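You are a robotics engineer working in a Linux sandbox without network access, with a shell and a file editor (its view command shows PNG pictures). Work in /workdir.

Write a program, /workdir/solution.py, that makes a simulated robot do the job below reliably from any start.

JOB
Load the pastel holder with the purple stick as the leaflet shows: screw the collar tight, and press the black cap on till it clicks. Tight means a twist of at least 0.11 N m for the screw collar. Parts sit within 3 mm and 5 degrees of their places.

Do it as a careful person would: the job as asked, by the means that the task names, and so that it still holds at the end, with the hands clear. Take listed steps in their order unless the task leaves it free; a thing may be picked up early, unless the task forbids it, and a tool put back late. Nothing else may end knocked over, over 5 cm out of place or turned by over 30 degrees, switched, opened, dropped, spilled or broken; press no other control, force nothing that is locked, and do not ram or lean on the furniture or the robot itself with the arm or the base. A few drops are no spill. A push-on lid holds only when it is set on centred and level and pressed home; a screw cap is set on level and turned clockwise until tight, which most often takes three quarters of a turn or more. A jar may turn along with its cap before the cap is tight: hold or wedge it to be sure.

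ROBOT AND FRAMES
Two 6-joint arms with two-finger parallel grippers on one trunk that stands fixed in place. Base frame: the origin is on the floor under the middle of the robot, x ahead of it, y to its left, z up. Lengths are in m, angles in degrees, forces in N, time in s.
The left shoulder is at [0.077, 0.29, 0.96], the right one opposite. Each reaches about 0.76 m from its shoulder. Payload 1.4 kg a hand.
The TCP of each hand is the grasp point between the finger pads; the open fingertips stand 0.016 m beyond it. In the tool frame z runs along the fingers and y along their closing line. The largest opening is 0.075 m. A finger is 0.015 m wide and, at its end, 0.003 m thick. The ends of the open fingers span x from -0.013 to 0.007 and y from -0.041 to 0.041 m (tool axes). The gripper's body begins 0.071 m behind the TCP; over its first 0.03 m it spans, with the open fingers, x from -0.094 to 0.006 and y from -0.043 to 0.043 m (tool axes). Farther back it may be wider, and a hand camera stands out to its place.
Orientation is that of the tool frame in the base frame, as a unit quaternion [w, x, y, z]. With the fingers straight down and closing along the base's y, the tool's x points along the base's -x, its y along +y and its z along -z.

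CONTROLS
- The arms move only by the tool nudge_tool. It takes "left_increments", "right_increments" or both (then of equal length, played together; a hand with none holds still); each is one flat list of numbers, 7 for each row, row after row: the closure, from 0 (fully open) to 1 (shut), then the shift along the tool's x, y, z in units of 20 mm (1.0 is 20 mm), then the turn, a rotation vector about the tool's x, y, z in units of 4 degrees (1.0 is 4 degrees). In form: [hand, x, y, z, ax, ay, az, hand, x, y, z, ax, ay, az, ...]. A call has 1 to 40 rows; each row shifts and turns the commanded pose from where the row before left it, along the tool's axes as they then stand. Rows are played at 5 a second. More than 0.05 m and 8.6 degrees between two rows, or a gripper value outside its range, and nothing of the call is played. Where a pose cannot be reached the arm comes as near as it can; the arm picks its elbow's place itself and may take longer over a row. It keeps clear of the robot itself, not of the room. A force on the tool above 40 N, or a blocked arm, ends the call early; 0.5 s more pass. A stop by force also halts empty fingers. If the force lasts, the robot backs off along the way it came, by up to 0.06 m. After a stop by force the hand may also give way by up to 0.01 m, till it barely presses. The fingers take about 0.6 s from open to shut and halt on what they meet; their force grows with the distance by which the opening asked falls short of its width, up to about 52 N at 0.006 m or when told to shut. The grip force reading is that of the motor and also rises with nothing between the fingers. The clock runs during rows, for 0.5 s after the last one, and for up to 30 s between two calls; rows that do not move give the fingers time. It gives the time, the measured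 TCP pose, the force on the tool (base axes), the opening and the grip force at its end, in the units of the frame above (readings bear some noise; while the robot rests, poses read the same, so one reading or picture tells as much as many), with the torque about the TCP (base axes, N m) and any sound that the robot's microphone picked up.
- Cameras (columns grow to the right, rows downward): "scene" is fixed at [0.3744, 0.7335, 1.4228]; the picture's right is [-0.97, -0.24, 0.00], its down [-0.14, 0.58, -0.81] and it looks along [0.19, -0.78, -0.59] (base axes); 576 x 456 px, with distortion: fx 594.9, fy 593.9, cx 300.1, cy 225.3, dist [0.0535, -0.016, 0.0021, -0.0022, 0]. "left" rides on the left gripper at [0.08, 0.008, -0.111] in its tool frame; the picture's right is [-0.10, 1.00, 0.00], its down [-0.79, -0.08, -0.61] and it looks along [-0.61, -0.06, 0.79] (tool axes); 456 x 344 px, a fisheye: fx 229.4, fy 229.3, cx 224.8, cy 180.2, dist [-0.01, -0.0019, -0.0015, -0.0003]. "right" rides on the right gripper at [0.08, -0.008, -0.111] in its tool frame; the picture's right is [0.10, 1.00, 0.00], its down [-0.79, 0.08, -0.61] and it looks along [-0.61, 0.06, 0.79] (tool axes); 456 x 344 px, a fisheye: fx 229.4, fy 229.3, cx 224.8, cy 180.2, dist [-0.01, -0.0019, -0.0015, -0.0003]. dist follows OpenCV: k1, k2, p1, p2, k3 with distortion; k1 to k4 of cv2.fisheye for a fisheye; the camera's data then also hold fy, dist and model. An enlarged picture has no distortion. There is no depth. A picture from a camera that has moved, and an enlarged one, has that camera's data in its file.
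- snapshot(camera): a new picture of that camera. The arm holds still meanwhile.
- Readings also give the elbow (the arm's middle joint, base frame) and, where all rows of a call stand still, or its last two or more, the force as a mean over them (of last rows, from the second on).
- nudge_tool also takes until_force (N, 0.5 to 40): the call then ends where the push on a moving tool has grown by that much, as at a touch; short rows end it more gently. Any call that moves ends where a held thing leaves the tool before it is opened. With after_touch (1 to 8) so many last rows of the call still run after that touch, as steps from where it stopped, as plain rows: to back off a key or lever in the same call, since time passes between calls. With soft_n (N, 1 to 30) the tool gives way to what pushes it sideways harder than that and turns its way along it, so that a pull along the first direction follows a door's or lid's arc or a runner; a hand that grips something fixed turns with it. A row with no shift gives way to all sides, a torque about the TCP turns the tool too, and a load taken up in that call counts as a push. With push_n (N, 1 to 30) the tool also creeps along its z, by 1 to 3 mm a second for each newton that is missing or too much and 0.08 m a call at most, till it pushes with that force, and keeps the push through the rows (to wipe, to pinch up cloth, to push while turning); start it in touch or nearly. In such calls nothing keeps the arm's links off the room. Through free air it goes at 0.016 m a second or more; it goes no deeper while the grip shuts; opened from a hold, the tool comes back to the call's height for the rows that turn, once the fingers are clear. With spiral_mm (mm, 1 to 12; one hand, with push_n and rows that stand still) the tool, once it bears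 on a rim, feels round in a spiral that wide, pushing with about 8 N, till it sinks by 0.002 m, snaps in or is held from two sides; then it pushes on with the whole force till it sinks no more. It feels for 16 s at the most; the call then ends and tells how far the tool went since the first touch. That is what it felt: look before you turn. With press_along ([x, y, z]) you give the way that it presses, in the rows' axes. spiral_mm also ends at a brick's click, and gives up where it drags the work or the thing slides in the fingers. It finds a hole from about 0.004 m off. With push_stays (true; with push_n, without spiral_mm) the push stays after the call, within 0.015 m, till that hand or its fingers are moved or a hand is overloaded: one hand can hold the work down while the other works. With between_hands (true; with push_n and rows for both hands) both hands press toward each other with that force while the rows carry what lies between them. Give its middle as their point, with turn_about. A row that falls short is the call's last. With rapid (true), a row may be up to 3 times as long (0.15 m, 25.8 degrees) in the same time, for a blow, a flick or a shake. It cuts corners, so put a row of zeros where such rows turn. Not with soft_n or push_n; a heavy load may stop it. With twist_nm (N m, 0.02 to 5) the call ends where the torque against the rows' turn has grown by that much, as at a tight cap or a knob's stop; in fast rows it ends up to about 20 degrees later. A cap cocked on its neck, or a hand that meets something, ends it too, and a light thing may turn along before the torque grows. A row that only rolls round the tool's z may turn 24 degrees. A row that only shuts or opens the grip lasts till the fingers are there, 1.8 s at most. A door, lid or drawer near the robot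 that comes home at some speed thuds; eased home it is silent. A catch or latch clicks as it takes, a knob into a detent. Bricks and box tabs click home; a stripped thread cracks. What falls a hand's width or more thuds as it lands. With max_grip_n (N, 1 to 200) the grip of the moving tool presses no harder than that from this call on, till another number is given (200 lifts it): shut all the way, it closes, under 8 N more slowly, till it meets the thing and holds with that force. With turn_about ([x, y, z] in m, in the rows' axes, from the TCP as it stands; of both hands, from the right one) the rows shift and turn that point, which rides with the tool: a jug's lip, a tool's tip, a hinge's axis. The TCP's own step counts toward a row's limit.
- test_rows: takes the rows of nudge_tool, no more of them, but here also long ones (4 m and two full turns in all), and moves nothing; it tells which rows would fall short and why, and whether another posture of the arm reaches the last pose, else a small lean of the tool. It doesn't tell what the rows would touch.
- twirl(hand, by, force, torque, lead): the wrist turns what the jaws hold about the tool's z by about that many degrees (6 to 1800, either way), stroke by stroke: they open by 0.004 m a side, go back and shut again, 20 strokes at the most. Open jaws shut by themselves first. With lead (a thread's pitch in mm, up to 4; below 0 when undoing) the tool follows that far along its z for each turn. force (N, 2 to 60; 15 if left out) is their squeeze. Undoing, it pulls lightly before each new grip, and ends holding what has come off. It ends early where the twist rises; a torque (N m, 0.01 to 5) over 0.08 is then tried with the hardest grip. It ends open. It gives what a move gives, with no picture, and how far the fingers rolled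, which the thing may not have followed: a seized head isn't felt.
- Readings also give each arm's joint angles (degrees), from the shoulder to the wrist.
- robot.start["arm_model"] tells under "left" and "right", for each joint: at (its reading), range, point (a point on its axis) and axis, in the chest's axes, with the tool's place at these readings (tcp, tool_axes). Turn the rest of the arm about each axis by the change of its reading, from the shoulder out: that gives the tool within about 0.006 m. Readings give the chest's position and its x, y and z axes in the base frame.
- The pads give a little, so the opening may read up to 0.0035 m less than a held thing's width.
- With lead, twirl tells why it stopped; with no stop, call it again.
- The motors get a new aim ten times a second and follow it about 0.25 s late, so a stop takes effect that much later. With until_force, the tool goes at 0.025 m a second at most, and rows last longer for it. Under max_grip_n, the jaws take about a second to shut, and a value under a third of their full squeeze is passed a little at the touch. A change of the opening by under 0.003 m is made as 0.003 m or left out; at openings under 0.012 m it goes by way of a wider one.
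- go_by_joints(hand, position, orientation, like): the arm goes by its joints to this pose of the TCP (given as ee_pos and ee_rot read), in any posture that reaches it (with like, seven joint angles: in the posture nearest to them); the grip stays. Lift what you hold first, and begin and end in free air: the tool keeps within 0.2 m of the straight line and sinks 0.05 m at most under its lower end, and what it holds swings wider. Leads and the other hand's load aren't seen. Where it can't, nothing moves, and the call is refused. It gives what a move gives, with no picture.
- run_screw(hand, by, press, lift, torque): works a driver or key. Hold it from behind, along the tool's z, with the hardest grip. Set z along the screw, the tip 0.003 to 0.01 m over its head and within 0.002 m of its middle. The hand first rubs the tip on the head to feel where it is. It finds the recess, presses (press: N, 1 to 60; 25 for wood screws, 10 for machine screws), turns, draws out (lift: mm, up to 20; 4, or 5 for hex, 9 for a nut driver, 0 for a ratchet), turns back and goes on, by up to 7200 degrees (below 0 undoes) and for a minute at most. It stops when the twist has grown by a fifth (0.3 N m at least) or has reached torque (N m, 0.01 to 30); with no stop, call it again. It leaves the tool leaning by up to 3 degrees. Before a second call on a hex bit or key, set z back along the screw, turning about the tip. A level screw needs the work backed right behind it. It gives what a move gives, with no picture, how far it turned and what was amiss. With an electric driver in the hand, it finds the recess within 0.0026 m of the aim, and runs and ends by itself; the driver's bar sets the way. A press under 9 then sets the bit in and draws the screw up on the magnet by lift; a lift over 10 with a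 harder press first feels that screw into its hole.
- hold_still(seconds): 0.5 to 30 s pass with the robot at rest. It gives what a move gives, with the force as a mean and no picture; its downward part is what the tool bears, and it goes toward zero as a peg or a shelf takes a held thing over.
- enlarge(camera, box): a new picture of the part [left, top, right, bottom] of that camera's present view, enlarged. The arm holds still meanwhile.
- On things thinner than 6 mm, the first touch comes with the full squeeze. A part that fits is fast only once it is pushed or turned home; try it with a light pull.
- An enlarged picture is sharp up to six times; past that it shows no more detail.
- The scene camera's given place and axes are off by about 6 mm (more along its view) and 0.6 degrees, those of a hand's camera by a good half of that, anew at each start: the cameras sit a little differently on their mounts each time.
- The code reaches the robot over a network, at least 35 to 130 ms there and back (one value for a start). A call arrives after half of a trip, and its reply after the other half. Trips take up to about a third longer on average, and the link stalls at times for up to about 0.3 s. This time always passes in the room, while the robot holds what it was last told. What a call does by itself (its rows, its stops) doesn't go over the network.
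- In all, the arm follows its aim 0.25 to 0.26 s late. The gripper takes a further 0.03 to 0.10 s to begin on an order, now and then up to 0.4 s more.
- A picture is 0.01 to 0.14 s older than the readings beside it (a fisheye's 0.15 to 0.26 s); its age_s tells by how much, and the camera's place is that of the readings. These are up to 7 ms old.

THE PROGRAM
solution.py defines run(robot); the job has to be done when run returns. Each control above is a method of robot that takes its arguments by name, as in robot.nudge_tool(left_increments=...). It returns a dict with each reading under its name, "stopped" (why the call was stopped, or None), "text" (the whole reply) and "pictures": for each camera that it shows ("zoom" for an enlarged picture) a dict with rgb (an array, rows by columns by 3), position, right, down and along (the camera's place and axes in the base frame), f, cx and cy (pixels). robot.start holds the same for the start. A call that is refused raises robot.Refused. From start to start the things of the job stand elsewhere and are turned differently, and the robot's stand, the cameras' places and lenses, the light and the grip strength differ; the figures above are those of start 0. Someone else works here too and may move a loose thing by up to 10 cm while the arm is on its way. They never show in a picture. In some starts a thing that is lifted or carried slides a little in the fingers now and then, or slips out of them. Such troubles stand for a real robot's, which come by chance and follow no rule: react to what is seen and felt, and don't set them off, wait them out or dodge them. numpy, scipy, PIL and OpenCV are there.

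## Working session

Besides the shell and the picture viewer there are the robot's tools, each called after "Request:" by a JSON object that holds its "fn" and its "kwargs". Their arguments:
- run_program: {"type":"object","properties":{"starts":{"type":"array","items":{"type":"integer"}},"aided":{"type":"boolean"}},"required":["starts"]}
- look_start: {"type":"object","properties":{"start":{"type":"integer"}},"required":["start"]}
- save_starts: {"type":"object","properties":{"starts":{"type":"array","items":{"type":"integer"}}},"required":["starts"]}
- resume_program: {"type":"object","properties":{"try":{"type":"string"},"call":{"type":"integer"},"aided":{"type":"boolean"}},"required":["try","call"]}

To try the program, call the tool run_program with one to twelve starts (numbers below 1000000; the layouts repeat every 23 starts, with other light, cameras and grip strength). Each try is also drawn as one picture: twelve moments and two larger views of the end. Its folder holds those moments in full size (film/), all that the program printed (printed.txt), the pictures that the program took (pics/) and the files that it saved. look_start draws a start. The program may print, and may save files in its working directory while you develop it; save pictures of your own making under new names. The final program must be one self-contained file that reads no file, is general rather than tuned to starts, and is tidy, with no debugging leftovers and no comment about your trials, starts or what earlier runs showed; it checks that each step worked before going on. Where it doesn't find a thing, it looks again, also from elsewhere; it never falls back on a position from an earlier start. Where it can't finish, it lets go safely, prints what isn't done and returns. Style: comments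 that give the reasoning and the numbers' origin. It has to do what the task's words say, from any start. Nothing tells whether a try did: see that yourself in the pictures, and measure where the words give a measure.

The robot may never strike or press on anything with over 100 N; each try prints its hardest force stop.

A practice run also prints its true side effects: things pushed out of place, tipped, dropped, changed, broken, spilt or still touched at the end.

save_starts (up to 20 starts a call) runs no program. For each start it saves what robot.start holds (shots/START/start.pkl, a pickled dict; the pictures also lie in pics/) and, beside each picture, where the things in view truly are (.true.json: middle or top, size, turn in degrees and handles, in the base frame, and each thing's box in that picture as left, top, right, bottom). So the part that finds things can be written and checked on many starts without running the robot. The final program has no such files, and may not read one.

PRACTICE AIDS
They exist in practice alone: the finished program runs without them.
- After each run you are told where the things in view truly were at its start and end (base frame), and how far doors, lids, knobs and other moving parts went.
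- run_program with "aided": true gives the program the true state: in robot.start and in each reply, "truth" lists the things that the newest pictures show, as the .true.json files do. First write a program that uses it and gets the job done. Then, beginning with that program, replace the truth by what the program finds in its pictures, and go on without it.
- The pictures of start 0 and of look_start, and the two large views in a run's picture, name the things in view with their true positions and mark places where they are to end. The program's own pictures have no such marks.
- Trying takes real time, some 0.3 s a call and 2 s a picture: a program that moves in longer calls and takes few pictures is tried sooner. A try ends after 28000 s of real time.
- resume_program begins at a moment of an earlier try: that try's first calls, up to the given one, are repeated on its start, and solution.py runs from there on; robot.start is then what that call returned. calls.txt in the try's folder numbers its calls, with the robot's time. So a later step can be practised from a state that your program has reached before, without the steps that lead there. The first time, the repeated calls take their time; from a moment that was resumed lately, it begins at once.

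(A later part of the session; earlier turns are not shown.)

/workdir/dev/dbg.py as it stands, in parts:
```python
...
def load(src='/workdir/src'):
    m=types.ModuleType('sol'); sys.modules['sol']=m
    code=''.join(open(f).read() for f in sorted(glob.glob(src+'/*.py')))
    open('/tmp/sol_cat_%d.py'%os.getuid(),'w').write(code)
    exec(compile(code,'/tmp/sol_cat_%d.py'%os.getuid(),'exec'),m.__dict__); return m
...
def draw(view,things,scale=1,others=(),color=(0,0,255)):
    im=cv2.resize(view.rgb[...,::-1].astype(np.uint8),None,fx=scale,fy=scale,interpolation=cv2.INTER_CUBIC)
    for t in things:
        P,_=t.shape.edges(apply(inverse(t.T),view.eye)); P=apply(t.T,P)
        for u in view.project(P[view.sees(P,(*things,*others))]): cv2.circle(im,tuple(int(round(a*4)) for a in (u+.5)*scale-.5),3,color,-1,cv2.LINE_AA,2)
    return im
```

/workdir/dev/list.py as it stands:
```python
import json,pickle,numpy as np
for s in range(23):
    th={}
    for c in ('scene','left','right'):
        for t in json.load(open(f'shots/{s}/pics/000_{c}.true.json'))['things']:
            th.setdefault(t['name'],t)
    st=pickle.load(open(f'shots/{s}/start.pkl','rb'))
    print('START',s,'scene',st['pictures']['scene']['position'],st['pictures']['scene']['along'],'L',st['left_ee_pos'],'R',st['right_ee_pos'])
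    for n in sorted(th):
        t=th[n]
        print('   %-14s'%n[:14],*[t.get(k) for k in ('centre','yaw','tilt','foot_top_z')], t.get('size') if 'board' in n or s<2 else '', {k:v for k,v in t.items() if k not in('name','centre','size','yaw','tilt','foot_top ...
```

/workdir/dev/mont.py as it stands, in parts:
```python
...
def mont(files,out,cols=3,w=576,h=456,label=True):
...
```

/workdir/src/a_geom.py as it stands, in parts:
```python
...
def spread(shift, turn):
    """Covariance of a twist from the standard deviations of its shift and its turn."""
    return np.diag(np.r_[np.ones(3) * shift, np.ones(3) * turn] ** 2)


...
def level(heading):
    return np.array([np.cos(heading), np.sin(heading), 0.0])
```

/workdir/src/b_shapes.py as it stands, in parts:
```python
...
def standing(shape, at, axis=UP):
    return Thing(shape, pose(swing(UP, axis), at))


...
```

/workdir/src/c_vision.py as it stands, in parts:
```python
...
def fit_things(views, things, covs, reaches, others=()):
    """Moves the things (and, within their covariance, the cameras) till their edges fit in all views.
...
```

View /workdir/start0/pics/000_scene.png

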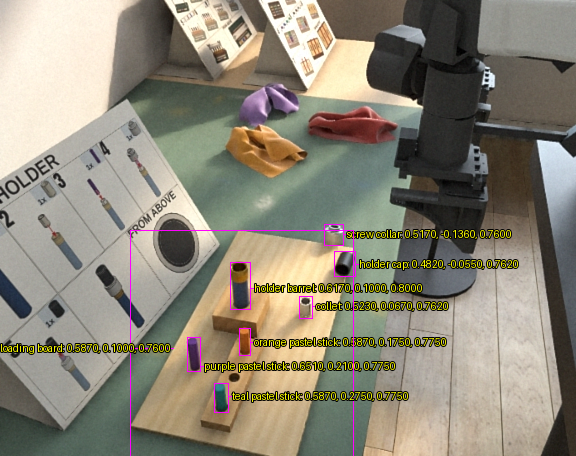

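View /workdir/dev/out/m.png

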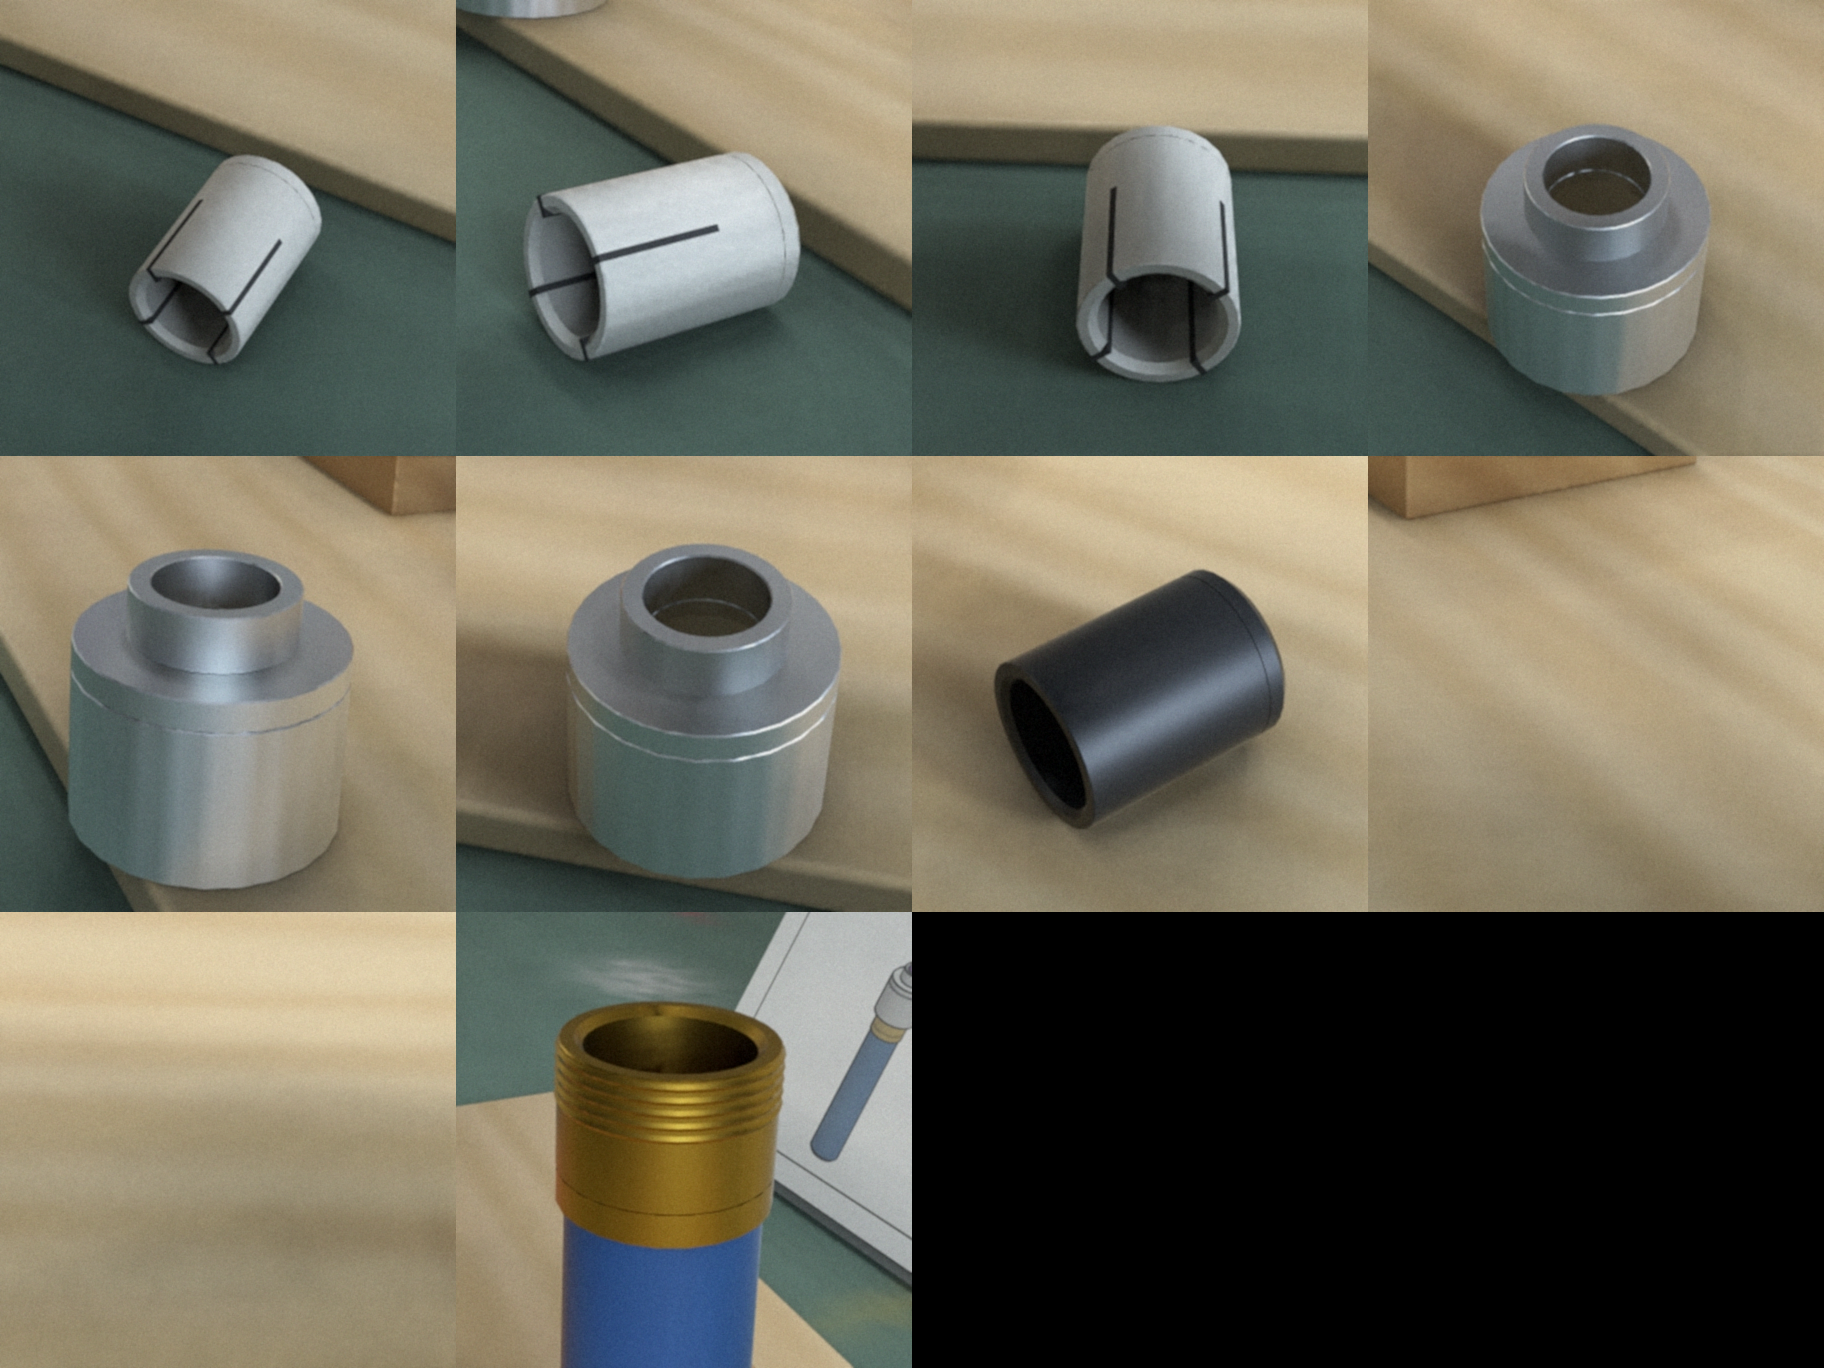

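```bash
cd /workdir && python3 dev/list.py; cat dev/mont.py; ls runs/008_start8 runs/008_start8/pics | head -80; cat shots/0/pics/*scene.true.json | head -80
```

```text
START 0 scene [0.3744 0.7335 1.4228] [ 0.1923 -0.782  -0.5929] L [0.3094, 0.1246, 1.007] R [0.3081, -0.1276, 1.0055]
   collet         [0.523, 0.067, 0.762] -34.0 0 [0.748, 0.776] [0.02, 0.02, 0.028] 
   holder barrel  [0.617, 0.1, 0.8] -90.0 0 [0.748, 0.853] [0.026, 0.026, 0.105] 
   holder cap     [0.482, -0.055, 0.762] -81.0 90 [0.748, 0.776] [0.028, 0.028, 0.036] 
   loading board  [0.587, 0.1, 0.76] -90.0 0 [0.74, 0.78] [0.44, 0.22, 0.04] 
   orange pastel  [0.587, 0.175, 0.775] -90.0 0 [0.748, 0.803] [0.014, 0.014, 0.055] 
   purple pastel  [0.651, 0.21, 0.775] -68.0 0 [0.748, 0.803] [0.014, 0.014, 0.055] 
   screw collar   [0.517, -0.136, 0.76] -56.0 16 [0.738, 0.781] [0.034, 0.034, 0.031] 
   teal pastel st [0.587, 0.275, 0.775] -90.0 0 [0.748, 0.803] [0.014, 0.014, 0.055] 
START 1 scene [ 0.1627 -0.2494  1.7674] [ 0.246   0.3106 -0.9182] L [0.292, 0.1629, 1.0056] R [0.2799, -0.4347, 1.003]
   collet         [0.39, -0.039, 0.762] 70.0 0 [0.748, 0.776] [0.02, 0.02, 0.028] 
   holder barrel  [0.467, 0.1, 0.8] -90.0 0 [0.748, 0.853] [0.026, 0.026, 0.105] 
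   holder cap     [0.42, -0.149, 0.754] -132.0 90 [0.74, 0.768] [0.028, 0.028, 0.036] 
   loading board  [0.437, 0.1, 0.76] -90.0 0 [0.74, 0.78] [0.44, 0.22, 0.04] 
   orange duster  [0.599, -0.439, 0.755] None None None None {'corners': [[0.485, -0.433, 0.752], [0.63, -0.522, 0.762], [0.681, -0.423, 0.749], [0.543, -0.328, 0.741]], 'top_z': 0.788, 'own_corners': [[0.618, -0.413, 0.741], [0.629, -0.497, 0.741], [0.558, -0.39, 0.741], [0.543, -0.328, 0.741]], 'lies_open': 0.35}
   orange pastel  [0.437, 0.175, 0.775] -90.0 0 [0.748, 0.803] [0.014, 0.014, 0.055] 
   purple pastel  [0.488, 0.288, 0.775] 94.0 0 [0.748, 0.803] [0.014, 0.014, 0.055] 
   red duster     [0.419, -0.603, 0.754] None None None None {'corners': [[0.298, -0.573, 0.741], [0.358, -0.694, 0.741], [0.498, -0.656, 0.741], [0.512, -0.55, 0.748]], 'top_z': 0.783, 'own_corners': [[0.502, -0.542, 0.741], [0.498, -0.656, 0.741], [0.428, -0.717, 0.741], [0.298, -0.573, 0.741]], 'lies_open': 0.42}
   screw collar   [0.344, 0.058, 0.763] 62.0 0 [0.748, 0.779] [0.034, 0.034, 0.031] 
   teal pastel st [0.437, 0.275, 0.775] -90.0 0 [0.748, 0.803] [0.014, 0.014, 0.055] 
START 2 scene [ 0.4184 -0.7281  1.4335] [ 0.0305  0.7621 -0.6467] L [0.3061, 0.3038, 1.0019] R [0.2827, -0.2765, 1.0052]
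   collet         [0.44, -0.296, 0.754] 147.0 0 [0.74, 0.768]  
   holder barrel  [0.517, -0.05, 0.8] -90.0 0 [0.748, 0.853]  
   holder cap     [0.508, -0.259, 0.762] 49.0 90 [0.748, 0.776]  
   loading board  [0.487, -0.05, 0.76] -90.0 0 [0.74, 0.78] [0.44, 0.22, 0.04] 
   orange pastel  [0.487, 0.025, 0.775] -90.0 0 [0.748, 0.803]  
   purple pastel  [0.449, 0.109, 0.775] 121.0 0 [0.748, 0.803]  
   screw collar   [0.415, -0.187, 0.763] -74.0 0 [0.748, 0.779]  
   teal pastel st [0.487, 0.125, 0.775] -90.0 0 [0.748, 0.803]  
   yellow paintin [0.472, 0.585, 0.764] None None None  {'corners': [[0.357, 0.504, 0.742], [0.503, 0.472, 0.745], [0.566, 0.663, 0.747], [0.368, 0.657, 0.749]], 'top_z': 0.81, 'own_corners': [[0.447, 0.612, 0.741], [0.434, 0.564, 0.742], [0.496, 0.494, 0.741], [0.377, 0.663, 0.743]], 'lies_open': 0.25, 'neck': [0.474, 0.626, 0.741]}
START 3 scene [0.0767 0.6549 1.337 ] [ 0.4598 -0.7384 -0.4933] L [0.2579, 0.089, 1.0062] R [0.2526, -0.0969, 1.006]
   collet         [0.475, -0.028, 0.762] -131.0 0 [0.748, 0.776]  
   holder barrel  [0.517, 0.05, 0.8] -90.0 0 [0.748, 0.853]  
   holder cap     [0.567, -0.114, 0.762] -97.0 90 [0.748, 0.776]  
   loading board  [0.487, 0.05, 0.76] -90.0 0 [0.74, 0.78] [0.44, 0.22, 0.04] 
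   orange pastel  [0.487, 0.125, 0.775] -90.0 0 [0.748, 0.803]  
   purple pastel  [0.391, 0.175, 0.775] 81.0 0 [0.748, 0.803]  
   screw collar   [0.483, -0.09, 0.763] 124.0 0 [0.748, 0.779]  
   teal pastel st [0.487, 0.225, 0.775] -90.0 0 [0.748, 0.803]  
START 4 scene [0.3169 0.5868 1.4644] [ 0.1339 -0.6986 -0.7029] L [0.3046, 0.1382, 1.0056] R [0.2764, -0.4404, 1.0033]
   collet         [0.467, 0.023, 0.762] 132.0 0 [0.748, 0.776]  
   holder barrel  [0.517, 0.05, 0.8] -90.0 0 [0.748, 0.853]  
   holder cap     [0.393, -0.01, 0.762] 42.0 90 [0.748, 0.776]  
   loading board  [0.487, 0.05, 0.76] -90.0 0 [0.74, 0.78] [0.44, 0.22, 0.04] 
   orange pastel  [0.487, 0.125, 0.775] -90.0 0 [0.748, 0.803]  
   purple pastel  [0.437, 0.2, 0.775] -143.0 0 [0.748, 0.803]  
   red duster     [0.469, -0.653, 0.754] None None None  {'corners': [[0.348, -0.623, 0.741], [0.408, -0.744, 0.741], [0.548, -0.706, 0.741], [0.562, -0.601, 0.748]], 'top_z': 0.783, 'own_corners': [[0.552, -0.592, 0.741], [0.548, -0.706, 0.741], [0.478, -0.767, 0.741], [0.348, -0.623, 0.741]], 'lies_open': 0.42}
   screw collar   [0.624, -0.03, 0.756] -91.0 90 [0.732, 0.78]  
   teal pastel st [0.487, 0.225, 0.775] -90.0 0 [0.748, 0.803]  
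START 5 scene [ 0.2437 -0.4734  1.5408] [ 0.3092  0.5621 -0.7671] L [0.2637, 0.063, 1.0069] R [0.307, -0.126, 1.0057]
   collet         [0.406, -0.128, 0.762] -86.0 0 [0.748, 0.776]  
   holder barrel  [0.517, 0.0, 0.8] -90.0 0 [0.748, 0.853]  
   holder cap     [0.439, -0.082, 0.762] 34.0 90 [0.748, 0.776]  
   loading board  [0.487, 0.0, 0.76] -90.0 0 [0.74, 0.78] [0.44, 0.22, 0.04] 
   orange pastel  [0.487, 0.075, 0.775] -90.0 0 [0.748, 0.803]  
   purple pastel  [0.537, 0.09, 0.775] -108.0 0 [0.748, 0.803]  
   screw collar   [0.538, -0.064, 0.763] 100.0 0 [0.748, 0.779]  
   teal pastel st [0.487, 0.175, 0.775] -90.0 0 [0.748, 0.803]  
START 6 scene [ 0.1401 -1.0466  1.5535] [ 0.2811  0.7968 -0.5348] L [0.2692, 0.0439, 1.0079] R [0.322, -0.2281, 1.0055]
   collet         [0.448, -0.153, 0.762] 146.0 0 [0.748, 0.776]  
   holder barrel  [0.567, -0.1, 0.8] -90.0 0 [0.748, 0.853]  
   holder cap     [0.495, -0.27, 0.762] -163.0 90 [0.748, 0.776]  
   loading board  [0.537, -0.1, 0.76] -90.0 0 [0.74, 0.78] [0.44, 0.22, 0.04] 
   orange pastel  [0.537, -0.025, 0.775] -90.0 0 [0.748, 0.803]  
   purple pastel  [0.5, 0.043, 0.775] -117.0 0 [0.748, 0.803]  
   screw collar   [0.525, -0.157, 0.763] -28.0 0 [0.748, 0.779]  
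   teal pastel st [0.537, 0.075, 0.775] -90.0 0 [0.748, 0.803]  
START 7 scene [ 0.312  -0.1512  1.7228] [ 0.1381  0.0787 -0.9873] L [0.2689, 0.0458, 1.0082] R [0.3054, -0.2498, 1.0054]
   collet         [0.52, -0.161, 0.762] -56.0 0 [0.748, 0.776]  
   holder barrel  [0.567, -0.1, 0.8] -90.0 0 [0.748, 0.853]  
   holder cap     [0.399, -0.181, 0.754] 176.0 90 [0.737, 0.77]  
   loading board  [0.537, -0.1, 0.76] -90.0 0 [0.74, 0.78] [0.44, 0.22, 0.04] 
   orange pastel  [0.537, -0.025, 0.775] -90.0 0 [0.748, 0.803]  
   purple pastel  [0.447, 0.054, 0.775] 62.0 0 [0.748, 0.803]  
   screw collar   [0.505, -0.11, 0.763] -38.0 0 [0.748, 0.779]  
   teal pastel st [0.537, 0.075, 0.775] -90.0 0 [0.748, 0.803]  
START 8 scene [ 0.3363 -0.6269  1.432 ] [ 0.1368  0.7628 -0.632 ] L [0.2623, 0.069, 1.0071] R [0.3015, -0.1378, 1.0052]
   collet         [0.399, -0.147, 0.75] 90.0 90 [0.736, 0.763]  
   holder barrel  [0.567, 0.0, 0.8] -90.0 0 [0.748, 0.853]  
   holder cap     [0.51, -0.123, 0.762] -27.0 90 [0.748, 0.776]  
   loading board  [0.537, 0.0, 0.76] -90.0 0 [0.74, 0.78] [0.44, 0.22, 0.04] 
   orange pastel  [0.537, 0.075, 0.775] -90.0 0 [0.748, 0.803]  
   purple pastel  [0.468, 0.147, 0.775] 60.0 0 [0.748, 0.803]  
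   screw collar   [0.439, -0.037, 0.763] 8.0 0 [0.748, 0.779]  
   teal pastel st [0.537, 0.175, 0.775] -90.0 0 [0.748, 0.803]  
START 9 scene [ 0.3755 -0.6762  1.4535] [ 0.0902  0.7708 -0.6307] L [0.2567, 0.0848, 1.0067] R [0.2914, -0.1602, 1.0051]
   collet         [0.462, -0.195, 0.75] 1.0 90 [0.737, 0.763]  
   holder barrel  [0.517, 0.05, 0.8] -90.0 0 [0.748, 0.853]  
   holder cap     [0.573, -0.134, 0.762] -43.0 90 [0.748, 0.776]  
   loading board  [0.487, 0.05, 0.76] -90.0 0 [0.74, 0.78] [0.44, 0.22, 0.04] 
   orange pastel  [0.487, 0.125, 0.775] -90.0 0 [0.748, 0.803]  
   purple pastel  [0.421, 0.173, 0.775] 16.0 0 [0.748, 0.803]  
   screw collar   [0.394, -0.042, 0.763] 3.0 0 [0.748, 0.779]  
   teal pastel st [0.487, 0.225, 0.775] -90.0 0 [0.748, 0.803]  
START 10 scene [0.2405 0.4914 1.543 ] [ 0.2539 -0.579  -0.7748] L [0.2543, 0.099, 1.0056] R [0.2538, -0.0971, 1.0061]
   collet         [0.46, -0.165, 0.762] -171.0 0 [0.748, 0.776]  
   holder barrel  [0.517, 0.05, 0.8] -90.0 0 [0.748, 0.853]  
   holder cap     [0.585, -0.097, 0.762] 167.0 90 [0.748, 0.776]  
   loading board  [0.487, 0.05, 0.76] -90.0 0 [0.74, 0.78] [0.44, 0.22, 0.04] 
   orange pastel  [0.487, 0.125, 0.775] -90.0 0 [0.748, 0.803]  
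   purple pastel  [0.413, 0.162, 0.775] -116.0 0 [0.748, 0.803]  
   screw collar   [0.441, 0.011, 0.763] -137.0 0 [0.748, 0.779]  
   teal pastel st [0.487, 0.225, 0.775] -90.0 0 [0.748, 0.803]  
START 11 scene [0.0671 0.3435 2.0629] [ 0.2747 -0.3936 -0.8773] L [0.3065, 0.3039, 1.0028] R [0.3085, -0.2442, 1.0055]
   collet         [0.381, -0.238, 0.762] -153.0 0 [0.748, 0.776]  
   holder barrel  [0.467, -0.1, 0.8] -90.0 0 [0.748, 0.853]  
   holder cap     [0.345, -0.192, 0.762] 120.0 90 [0.748, 0.776]  
   loading board  [0.437, -0.1, 0.76] -90.0 0 [0.74, 0.78] [0.44, 0.22, 0.04] 
   orange pastel  [0.437, -0.025, 0.775] -90.0 0 [0.748, 0.803]  
   purple pastel  [0.529, 0.009, 0.775] -112.0 0 [0.748, 0.803]  
   screw collar   [0.457, -0.308, 0.763] -38.0 0 [0.748, 0.779]  
   teal pastel st [0.437, 0.075, 0.775] -90.0 0 [0.748, 0.803]  
   yellow paintin [0.421, 0.535, 0.764] None None None  {'corners': [[0.307, 0.454, 0.742], [0.453, 0.423, 0.745], [0.515, 0.613, 0.747], [0.317, 0.607, 0.749]], 'top_z': 0.81, 'own_corners': [[0.397, 0.562, 0.741], [0.384, 0.514, 0.742], [0.446, 0.444, 0.741], [0.326, 0.613, 0.743]], 'lies_open': 0.25, 'neck': [0.424, 0.576, 0.741]}
START 12 scene [-0.0532  0.9     1.5717] [ 0.4583 -0.7021 -0.5449] L [0.2863, 0.1684, 1.0056] R [0.2625, -0.0719, 1.0054]
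   collet         [0.583, 0.004, 0.762] -36.0 0 [0.748, 0.776]  
   holder barrel  [0.517, 0.05, 0.8] -90.0 0 [0.748, 0.853]  
   holder cap     [0.434, 0.018, 0.762] -133.0 90 [0.748, 0.776]  
   loading board  [0.487, 0.05, 0.76] -90.0 0 [0.74, 0.78] [0.44, 0.22, 0.04] 
   orange pastel  [0.487, 0.125, 0.775] -90.0 0 [0.748, 0.803]  
   purple pastel  [0.444, 0.212, 0.775] 69.0 0 [0.748, 0.803]  
   screw collar   [0.388, -0.079, 0.763] 125.0 0 [0.748, 0.779]  
   teal pastel st [0.487, 0.225, 0.775] -90.0 0 [0.748, 0.803]  
START 13 scene [ 0.3869 -0.4604  1.5603] [ 0.1166  0.5861 -0.8018] L [0.3033, 0.1405, 1.0072] R [0.3061, -0.1327, 1.0056]
   collet         [0.455, -0.039, 0.762] -80.0 0 [0.748, 0.776]  
   holder barrel  [0.517, 0.1, 0.8] -90.0 0 [0.748, 0.853]  
   holder cap     [0.46, -0.175, 0.754] 62.0 90 [0.739, 0.769]  
   loading board  [0.487, 0.1, 0.76] -90.0 0 [0.74, 0.78] [0.44, 0.22, 0.04] 
   orange pastel  [0.487, 0.175, 0.775] -90.0 0 [0.748, 0.803]  
   purple pastel  [0.564, 0.183, 0.775] 89.0 0 [0.748, 0.803]  
   screw collar   [0.572, -0.063, 0.763] 164.0 0 [0.748, 0.779]  
   teal pastel st [0.487, 0.275, 0.775] -90.0 0 [0.748, 0.803]  
START 14 scene [-0.047   0.6424  1.2593] [ 0.4756 -0.7647 -0.4348] L [0.2923, 0.162, 1.0049] R [0.3035, -0.1331, 1.0057]
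   collet         [0.43, -0.055, 0.762] -12.0 0 [0.748, 0.776]  
   holder barrel  [0.467, 0.05, 0.8] -90.0 0 [0.748, 0.853]  
   holder cap     [0.546, 0.026, 0.762] 149.0 90 [0.748, 0.776]  
   holder leaflet [0.689, 0.06, 0.873] -87.0 0 [0.74, 1.005]  
   loading board  [0.437, 0.05, 0.76] -90.0 0 [0.74, 0.78] [0.44, 0.22, 0.04] 
   orange pastel  [0.437, 0.125, 0.775] -90.0 0 [0.748, 0.803]  
   purple pastel  [0.396, 0.158, 0.775] 178.0 0 [0.748, 0.803]  
   screw collar   [0.332, -0.131, 0.763] 66.0 0 [0.748, 0.779]  
   teal pastel st [0.437, 0.225, 0.775] -90.0 0 [0.748, 0.803]  
START 15 scene [-0.0438  0.4927  1.8259] [ 0.3921 -0.512  -0.7643] L [0.2706, 0.0424, 1.0069] R [0.3143, -0.2394, 1.0054]
   collet         [0.556, -0.129, 0.762] -23.0 0 [0.748, 0.776]  
   holder barrel  [0.517, -0.05, 0.8] -90.0 0 [0.748, 0.853]  
   holder cap     [0.397, -0.244, 0.762] -45.0 90 [0.748, 0.776]  
   loading board  [0.487, -0.05, 0.76] -90.0 0 [0.74, 0.78] [0.44, 0.22, 0.04] 
   orange pastel  [0.487, 0.025, 0.775] -90.0 0 [0.748, 0.803]  
   purple pastel  [0.416, 0.071, 0.775] 81.0 0 [0.748, 0.803]  
   screw collar   [0.47, -0.3, 0.755] 111.0 0 [0.74, 0.771]  
   teal pastel st [0.487, 0.125, 0.775] -90.0 0 [0.748, 0.803]  
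START 16 scene [0.3831 1.0774 1.5754] [ 0.0707 -0.8204 -0.5673] L [0.2822, 0.1781, 1.0056] R [0.2719, -0.4456, 1.0025]
   collet         [0.512, -0.093, 0.762] -23.0 0 [0.748, 0.776]  
   holder barrel  [0.467, 0.1, 0.8] -90.0 0 [0.748, 0.853]  
   holder cap     [0.522, 0.099, 0.762] 100.0 90 [0.742, 0.781]  
   loading board  [0.437, 0.1, 0.76] -90.0 0 [0.74, 0.78] [0.44, 0.22, 0.04] 
   orange duster  [0.599, -0.439, 0.755] None None None  {'corners': [[0.485, -0.433, 0.752], [0.63, -0.522, 0.762], [0.681, -0.423, 0.749], [0.543, -0.328, 0.741]], 'top_z': 0.788, 'own_corners': [[0.618, -0.413, 0.741], [0.629, -0.497, 0.741], [0.558, -0.39, 0.741], [0.543, -0.328, 0.741]], 'lies_open': 0.35}
   orange pastel  [0.437, 0.175, 0.775] -90.0 0 [0.748, 0.803]  
   purple pastel  [0.467, 0.202, 0.775] -96.0 0 [0.748, 0.803]  
   red duster     [0.419, -0.603, 0.754] None None None  {'corners': [[0.298, -0.573, 0.741], [0.358, -0.694, 0.741], [0.498, -0.656, 0.741], [0.512, -0.55, 0.748]], 'top_z': 0.783, 'own_corners': [[0.502, -0.542, 0.741], [0.498, -0.656, 0.741], [0.428, -0.717, 0.741], [0.298, -0.573, 0.741]], 'lies_open': 0.42}
   screw collar   [0.369, -0.134, 0.76] -141.0 18 [0.738, 0.782]  
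   teal pastel st [0.437, 0.275, 0.775] -90.0 0 [0.748, 0.803]  
START 17 scene [ 0.2693 -0.6303  1.449 ] [ 0.1882  0.7252 -0.6623] L [0.2602, 0.0838, 1.0066] R [0.2868, -0.1688, 1.0051]
   collet         [0.576, -0.084, 0.762] -4.0 0 [0.748, 0.776]  
   holder barrel  [0.517, 0.0, 0.8] -90.0 0 [0.748, 0.853]  
   holder cap     [0.433, -0.149, 0.762] -136.0 90 [0.748, 0.776]  
   loading board  [0.487, 0.0, 0.76] -90.0 0 [0.74, 0.78] [0.44, 0.22, 0.04] 
   orange pastel  [0.487, 0.075, 0.775] -90.0 0 [0.748, 0.803]  
   purple pastel  [0.535, 0.207, 0.775] 35.0 0 [0.748, 0.803]  
   screw collar   [0.405, -0.228, 0.761] -43.0 26 [0.737, 0.786]  
   teal pastel st [0.487, 0.175, 0.775] -90.0 0 [0.748, 0.803]  
START 18 scene [0.2812 0.5091 1.4315] [ 0.2292 -0.7383 -0.6344] L [0.2695, 0.0471, 1.0077] R [0.3176, -0.2344, 1.0057]
   collet         [0.466, -0.212, 0.762] 32.0 0 [0.748, 0.776]  
   holder barrel  [0.567, -0.05, 0.8] -90.0 0 [0.748, 0.853]  
   holder cap     [0.517, -0.087, 0.762] 100.0 90 [0.748, 0.776]  
   loading board  [0.537, -0.05, 0.76] -90.0 0 [0.74, 0.78] [0.44, 0.22, 0.04] 
   orange pastel  [0.537, 0.025, 0.775] -90.0 0 [0.748, 0.803]  
   purple pastel  [0.463, 0.063, 0.775] -141.0 0 [0.748, 0.803]  
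   screw collar   [0.525, -0.223, 0.763] 85.0 0 [0.748, 0.779]  
   teal pastel st [0.537, 0.125, 0.775] -90.0 0 [0.748, 0.803]  
START 19 scene [ 0.1788 -0.822   1.7472] [ 0.2498  0.643  -0.7239] L [0.2657, 0.0656, 1.007] R [0.2783, -0.1831, 1.0053]
   collet         [0.486, -0.178, 0.762] 38.0 0 [0.748, 0.776]  
   holder barrel  [0.517, -0.05, 0.8] -90.0 0 [0.748, 0.853]  
   holder cap     [0.484, -0.288, 0.757] -128.0 103 [0.735, 0.779]  
   loading board  [0.487, -0.05, 0.76] -90.0 0 [0.74, 0.78] [0.44, 0.22, 0.04] 
   orange pastel  [0.487, 0.025, 0.775] -90.0 0 [0.748, 0.803]  
   purple pastel  [0.534, 0.15, 0.775] 59.0 0 [0.748, 0.803]  
   screw collar   [0.455, -0.096, 0.763] 101.0 0 [0.748, 0.779]  
   teal pastel st [0.487, 0.125, 0.775] -90.0 0 [0.748, 0.803]  
START 20 scene [ 0.3087 -0.6046  1.6546] [ 0.2308  0.6038 -0.763 ] L [0.2599, 0.0859, 1.0054] R [0.2552, -0.47, 1.0017]
   collet         [0.478, -0.012, 0.762] -74.0 0 [0.748, 0.776]  
   holder barrel  [0.567, 0.0, 0.8] -90.0 0 [0.748, 0.853]  
   holder cap     [0.489, -0.084, 0.762] -40.0 90 [0.748, 0.776]  
   loading board  [0.537, 0.0, 0.76] -90.0 0 [0.74, 0.78] [0.44, 0.22, 0.04] 
   orange pastel  [0.537, 0.075, 0.775] -90.0 0 [0.748, 0.803]  
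   purple pastel  [0.571, 0.211, 0.775] -126.0 0 [0.748, 0.803]  
   red duster     [0.519, -0.703, 0.754] None None None  {'corners': [[0.398, -0.673, 0.741], [0.458, -0.794, 0.741], [0.598, -0.756, 0.741], [0.612, -0.651, 0.748]], 'top_z': 0.783, 'own_corners': [[0.602, -0.642, 0.741], [0.598, -0.756, 0.741], [0.528, -0.817, 0.741], [0.398, -0.673, 0.741]], 'lies_open': 0.42}
   screw collar   [0.556, -0.229, 0.761] 74.0 25 [0.738, 0.784]  
   teal pastel st [0.537, 0.175, 0.775] -90.0 0 [0.748, 0.803]  
START 21 scene [0.3353 0.6634 1.3664] [ 0.147  -0.8239 -0.5473] L [0.3084, 0.1228, 1.0063] R [0.2857, -0.1705, 1.0056]
   collet         [0.553, -0.121, 0.762] -45.0 0 [0.748, 0.776]  
   holder barrel  [0.567, 0.0, 0.8] -90.0 0 [0.748, 0.853]  
   holder cap     [0.407, -0.103, 0.754] 143.0 90 [0.74, 0.768]  
   loading board  [0.537, 0.0, 0.76] -90.0 0 [0.74, 0.78] [0.44, 0.22, 0.04] 
   orange pastel  [0.537, 0.075, 0.775] -90.0 0 [0.748, 0.803]  
   purple pastel  [0.508, 0.164, 0.775] 144.0 0 [0.748, 0.803]  
   screw collar   [0.522, -0.21, 0.763] 84.0 0 [0.748, 0.779]  
   teal pastel st [0.537, 0.175, 0.775] -90.0 0 [0.748, 0.803]  
START 22 scene [0.2078 0.5544 1.3505] [ 0.2855 -0.7589 -0.5853] L [0.3034, 0.1374, 1.0058] R [0.2745, -0.4443, 1.0037]
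   collet         [0.469, 0.0, 0.762] -80.0 0 [0.748, 0.776]  
   holder barrel  [0.517, 0.05, 0.8] -90.0 0 [0.748, 0.853]  
   holder cap     [0.585, -0.072, 0.762] 150.0 90 [0.748, 0.776]  
   loading board  [0.487, 0.05, 0.76] -90.0 0 [0.74, 0.78] [0.44, 0.22, 0.04] 
   orange pastel  [0.487, 0.125, 0.775] -90.0 0 [0.748, 0.803]  
   purple pastel  [0.516, 0.191, 0.775] -108.0 0 [0.748, 0.803]  
   red duster     [0.469, -0.653, 0.754] None None None  {'corners': [[0.348, -0.623, 0.741], [0.408, -0.744, 0.741], [0.549, -0.706, 0.741], [0.562, -0.6, 0.748]], 'top_z': 0.783, 'own_corners': [[0.552, -0.592, 0.741], [0.549, -0.706, 0.741], [0.478, -0.767, 0.741], [0.348, -0.623, 0.741]], 'lies_open': 0.42}
   screw collar   [0.423, 0.03, 0.763] 70.0 0 [0.748, 0.779]  
   teal pastel st [0.487, 0.225, 0.775] -90.0 0 [0.748, 0.803]  
import sys,numpy as np,cv2
def mont(files,out,cols=3,w=576,h=456,label=True):
    ims=[]
    for f in files:
        im=cv2.imread(f) if isinstance(f,str) else f
        s=min(w/im.shape[1],h/im.shape[0])
        im=cv2.resize(im,None,fx=s,fy=s,interpolation=cv2.INTER_AREA if s<1 else cv2.INTER_CUBIC)
        c=np.zeros((h,w,3),np.uint8); c[:min(h,im.shape[0]),:min(w,im.shape[1])]=im[:h,:w]
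        if label and isinstance(f,str): cv2.putText(c,f.split('/')[-1][:-4],(5,15),0,0.5,(0,0,255),1)
        ims.append(c)
    while len(ims)%cols: ims.append(ims[0]*0)
    cv2.imwrite(out,np.vstack([np.hstack(ims[i:i+cols]) for i in range(0,len(ims),cols)]))
if __name__=='__main__':
    mont(sys.argv[4:],'/workdir/dev/out/m.png',int(sys.argv[1]),int(sys.argv[2]),int(sys.argv[3]))
runs/008_start8:
calls.txt
film
film.png
log.txt
pics
printed.txt
solution.py
views.pkl

runs/008_start8/pics:
000_left.json
000_left.png
000_right.json
000_right.png
000_scene.json
000_scene.png
002_zoom.json
002_zoom.png
003_left.json
003_left.png
005_left.json
005_left.png
008_left.json
008_left.png
012_zoom.json
012_zoom.png
013_right.json
013_right.png
015_right.json
015_right.png
018_right.json
018_right.png
020_right.json
020_right.png
021_zoom.json
021_zoom.png
024_right.json
024_right.png
025_zoom.json
025_zoom.png
028_right.json
028_right.png
029_zoom.json
029_zoom.png
031_right.json
031_right.png
032_zoom.json
032_zoom.png
035_right.json
035_right.png
036_zoom.json
036_zoom.png
039_right.json
039_right.png
040_zoom.json
040_zoom.png
042_right.json
042_right.png
043_zoom.json
043_zoom.png
046_right.json
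046_right.png
047_zoom.json
047_zoom.png
050_right.json
050_right.png
051_zoom.json
051_zoom.png
054_right.json
054_right.png
055_zoom.json
055_zoom.png
{"time_s": 0.0, "things": [{"name": "collet", "centre": [0.523, 0.067, 0.762], "size": [0.02, 0.02, 0.028], "yaw": -34.0, "tilt": 0, "foot_top_z": [0.748, 0.776], "box": [299, 296, 312, 318]}, {"name": "purple pastel stick", "centre": [0.651, 0.21, 0.775], "size": [0.014, 0.014, 0.055], "yaw": -68.0, "tilt": 0, "foot_top_z": [0.748, 0.803], "box": [187, 337, 200, 371]}, {"name": "screw collar", "centre": [0.517, -0.136, 0.76], "size": [0.034, 0.034, 0.031], "yaw": -56.0, "tilt": 16, "foot_top_z": [0.738, 0.781], "box": [324, 224, 343, 245]}, {"name": "holder cap", "centre": [0.482, -0.055, 0.762], "size": [0.028, 0.028, 0.036], "yaw": -81.0, "tilt": 90, "foot_top_z": [0.748, 0.776], "box": [334, 251, 355, 276]}, {"name": "orange pastel stick", "centre": [0.587, 0.175, 0.775], "size": [0.014, 0.014, 0.055], "yaw": -90.0, "tilt": 0, "foot_top_z": [0.748, 0.803], "box": [239, 328, 250, 355]}, {"name": "holder barrel", "centre": [0.617, 0.1, 0.8], "size": [0.026, 0.026, 0.105], "yaw": -90.0, "tilt": 0, "foot_top_z": [0.748, 0.853], "box": [230, 262, 250, 309]}, {"name": "loading board", "centre": [0.587, 0.1, 0.76], "size": [0.44, 0.22, 0.04], "yaw": -90.0, "tilt": 0, "foot_top_z": [0.74, 0.78], "box": [130, 230, 353, 463]}, {"name": "teal pastel stick", "centre": [0.587, 0.275, 0.775], "size": [0.014, 0.014, 0.055], "yaw": -90.0, "tilt": 0, "foot_top_z": [0.748, 0.803], "box": [214, 383, 228, 412]}]}
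```

```bash
cd /workdir && cat > dev/t9.py <<'EOF'
from dbg import *
from mont import mont
tr,out=pickle.load(open('/workdir/runs/008_start8/views.pkl','rb'))
def ax(t):
    return rot([0,0,t['yaw']*DEG])@rot([t['tilt']*DEG,0,0])@UP
ims=[]
for name,shape,idx in (('collet',COLLET,[0,1,2]),('screw collar',COLLAR,[3,4,5]),('holder cap',CAP,[6]),('holder barrel',BARREL,[9])):
    t=tr[name]; print(t)
    a=UP
    if t['tilt']>45: a=level(t['yaw']*DEG+(np.pi/2 if name=='collet' else np.pi/2))
    th=standing(shape,np.array(t['centre']),a)
    vs=[out[i][2] for i in idx]
    for v in vs: ims.append(draw(v,[th],1))
    sh,cov=fit_things(vs,[th],[spread(3*MM,10*DEG if t['tilt'] else 0.5*DEG)],[4*MM,2*MM,1*MM,0.5*MM])
    print(name,sh,(th.at-t['centre'])*1e3,th.axis*100,np.sqrt(np.diag(cov))[:3]*1e3)
    for v in vs: ims.append(draw(v,[th],1))
mont(ims,'dev/out/m.png',4,456,456)
EOF
cd /workdir && python3 dev/t9.py
```

```text
{'name': 'collet', 'centre': [0.399, -0.147, 0.75], 'size': [0.02, 0.02, 0.028], 'yaw': 90.0, 'tilt': 90, 'foot_top_z': [0.736, 0.763]}
collet [0.4] [-0.3 -0.5 -3.4] [-99.9   3.5  -3.2] [0.4 0.3 0.4]
{'name': 'screw collar', 'centre': [0.439, -0.037, 0.763], 'size': [0.034, 0.034, 0.031], 'yaw': 8.0, 'tilt': 0, 'foot_top_z': [0.748, 0.779]}
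screw collar [0.4] [-2.5 -1.7  0.6] [  0.9   0.1 100. ] [0.2 0.2 0.2]
{'name': 'holder cap', 'centre': [0.51, -0.123, 0.762], 'size': [0.028, 0.028, 0.036], 'yaw': -27.0, 'tilt': 90, 'foot_top_z': [0.748, 0.776]}
holder cap [0.2] [1.1 1.3 1.8] [44.2 88.6 14.4] [0.6 0.3 1. ]
{'name': 'holder barrel', 'centre': [0.567, 0.0, 0.8], 'size': [0.026, 0.026, 0.105], 'yaw': -90.0, 'tilt': 0, 'foot_top_z': [0.748, 0.853]}
holder barrel [0.5] [0.  2.8 0.2] [ -0.7  -0.8 100. ] [0.3 0.5 0.2]
```

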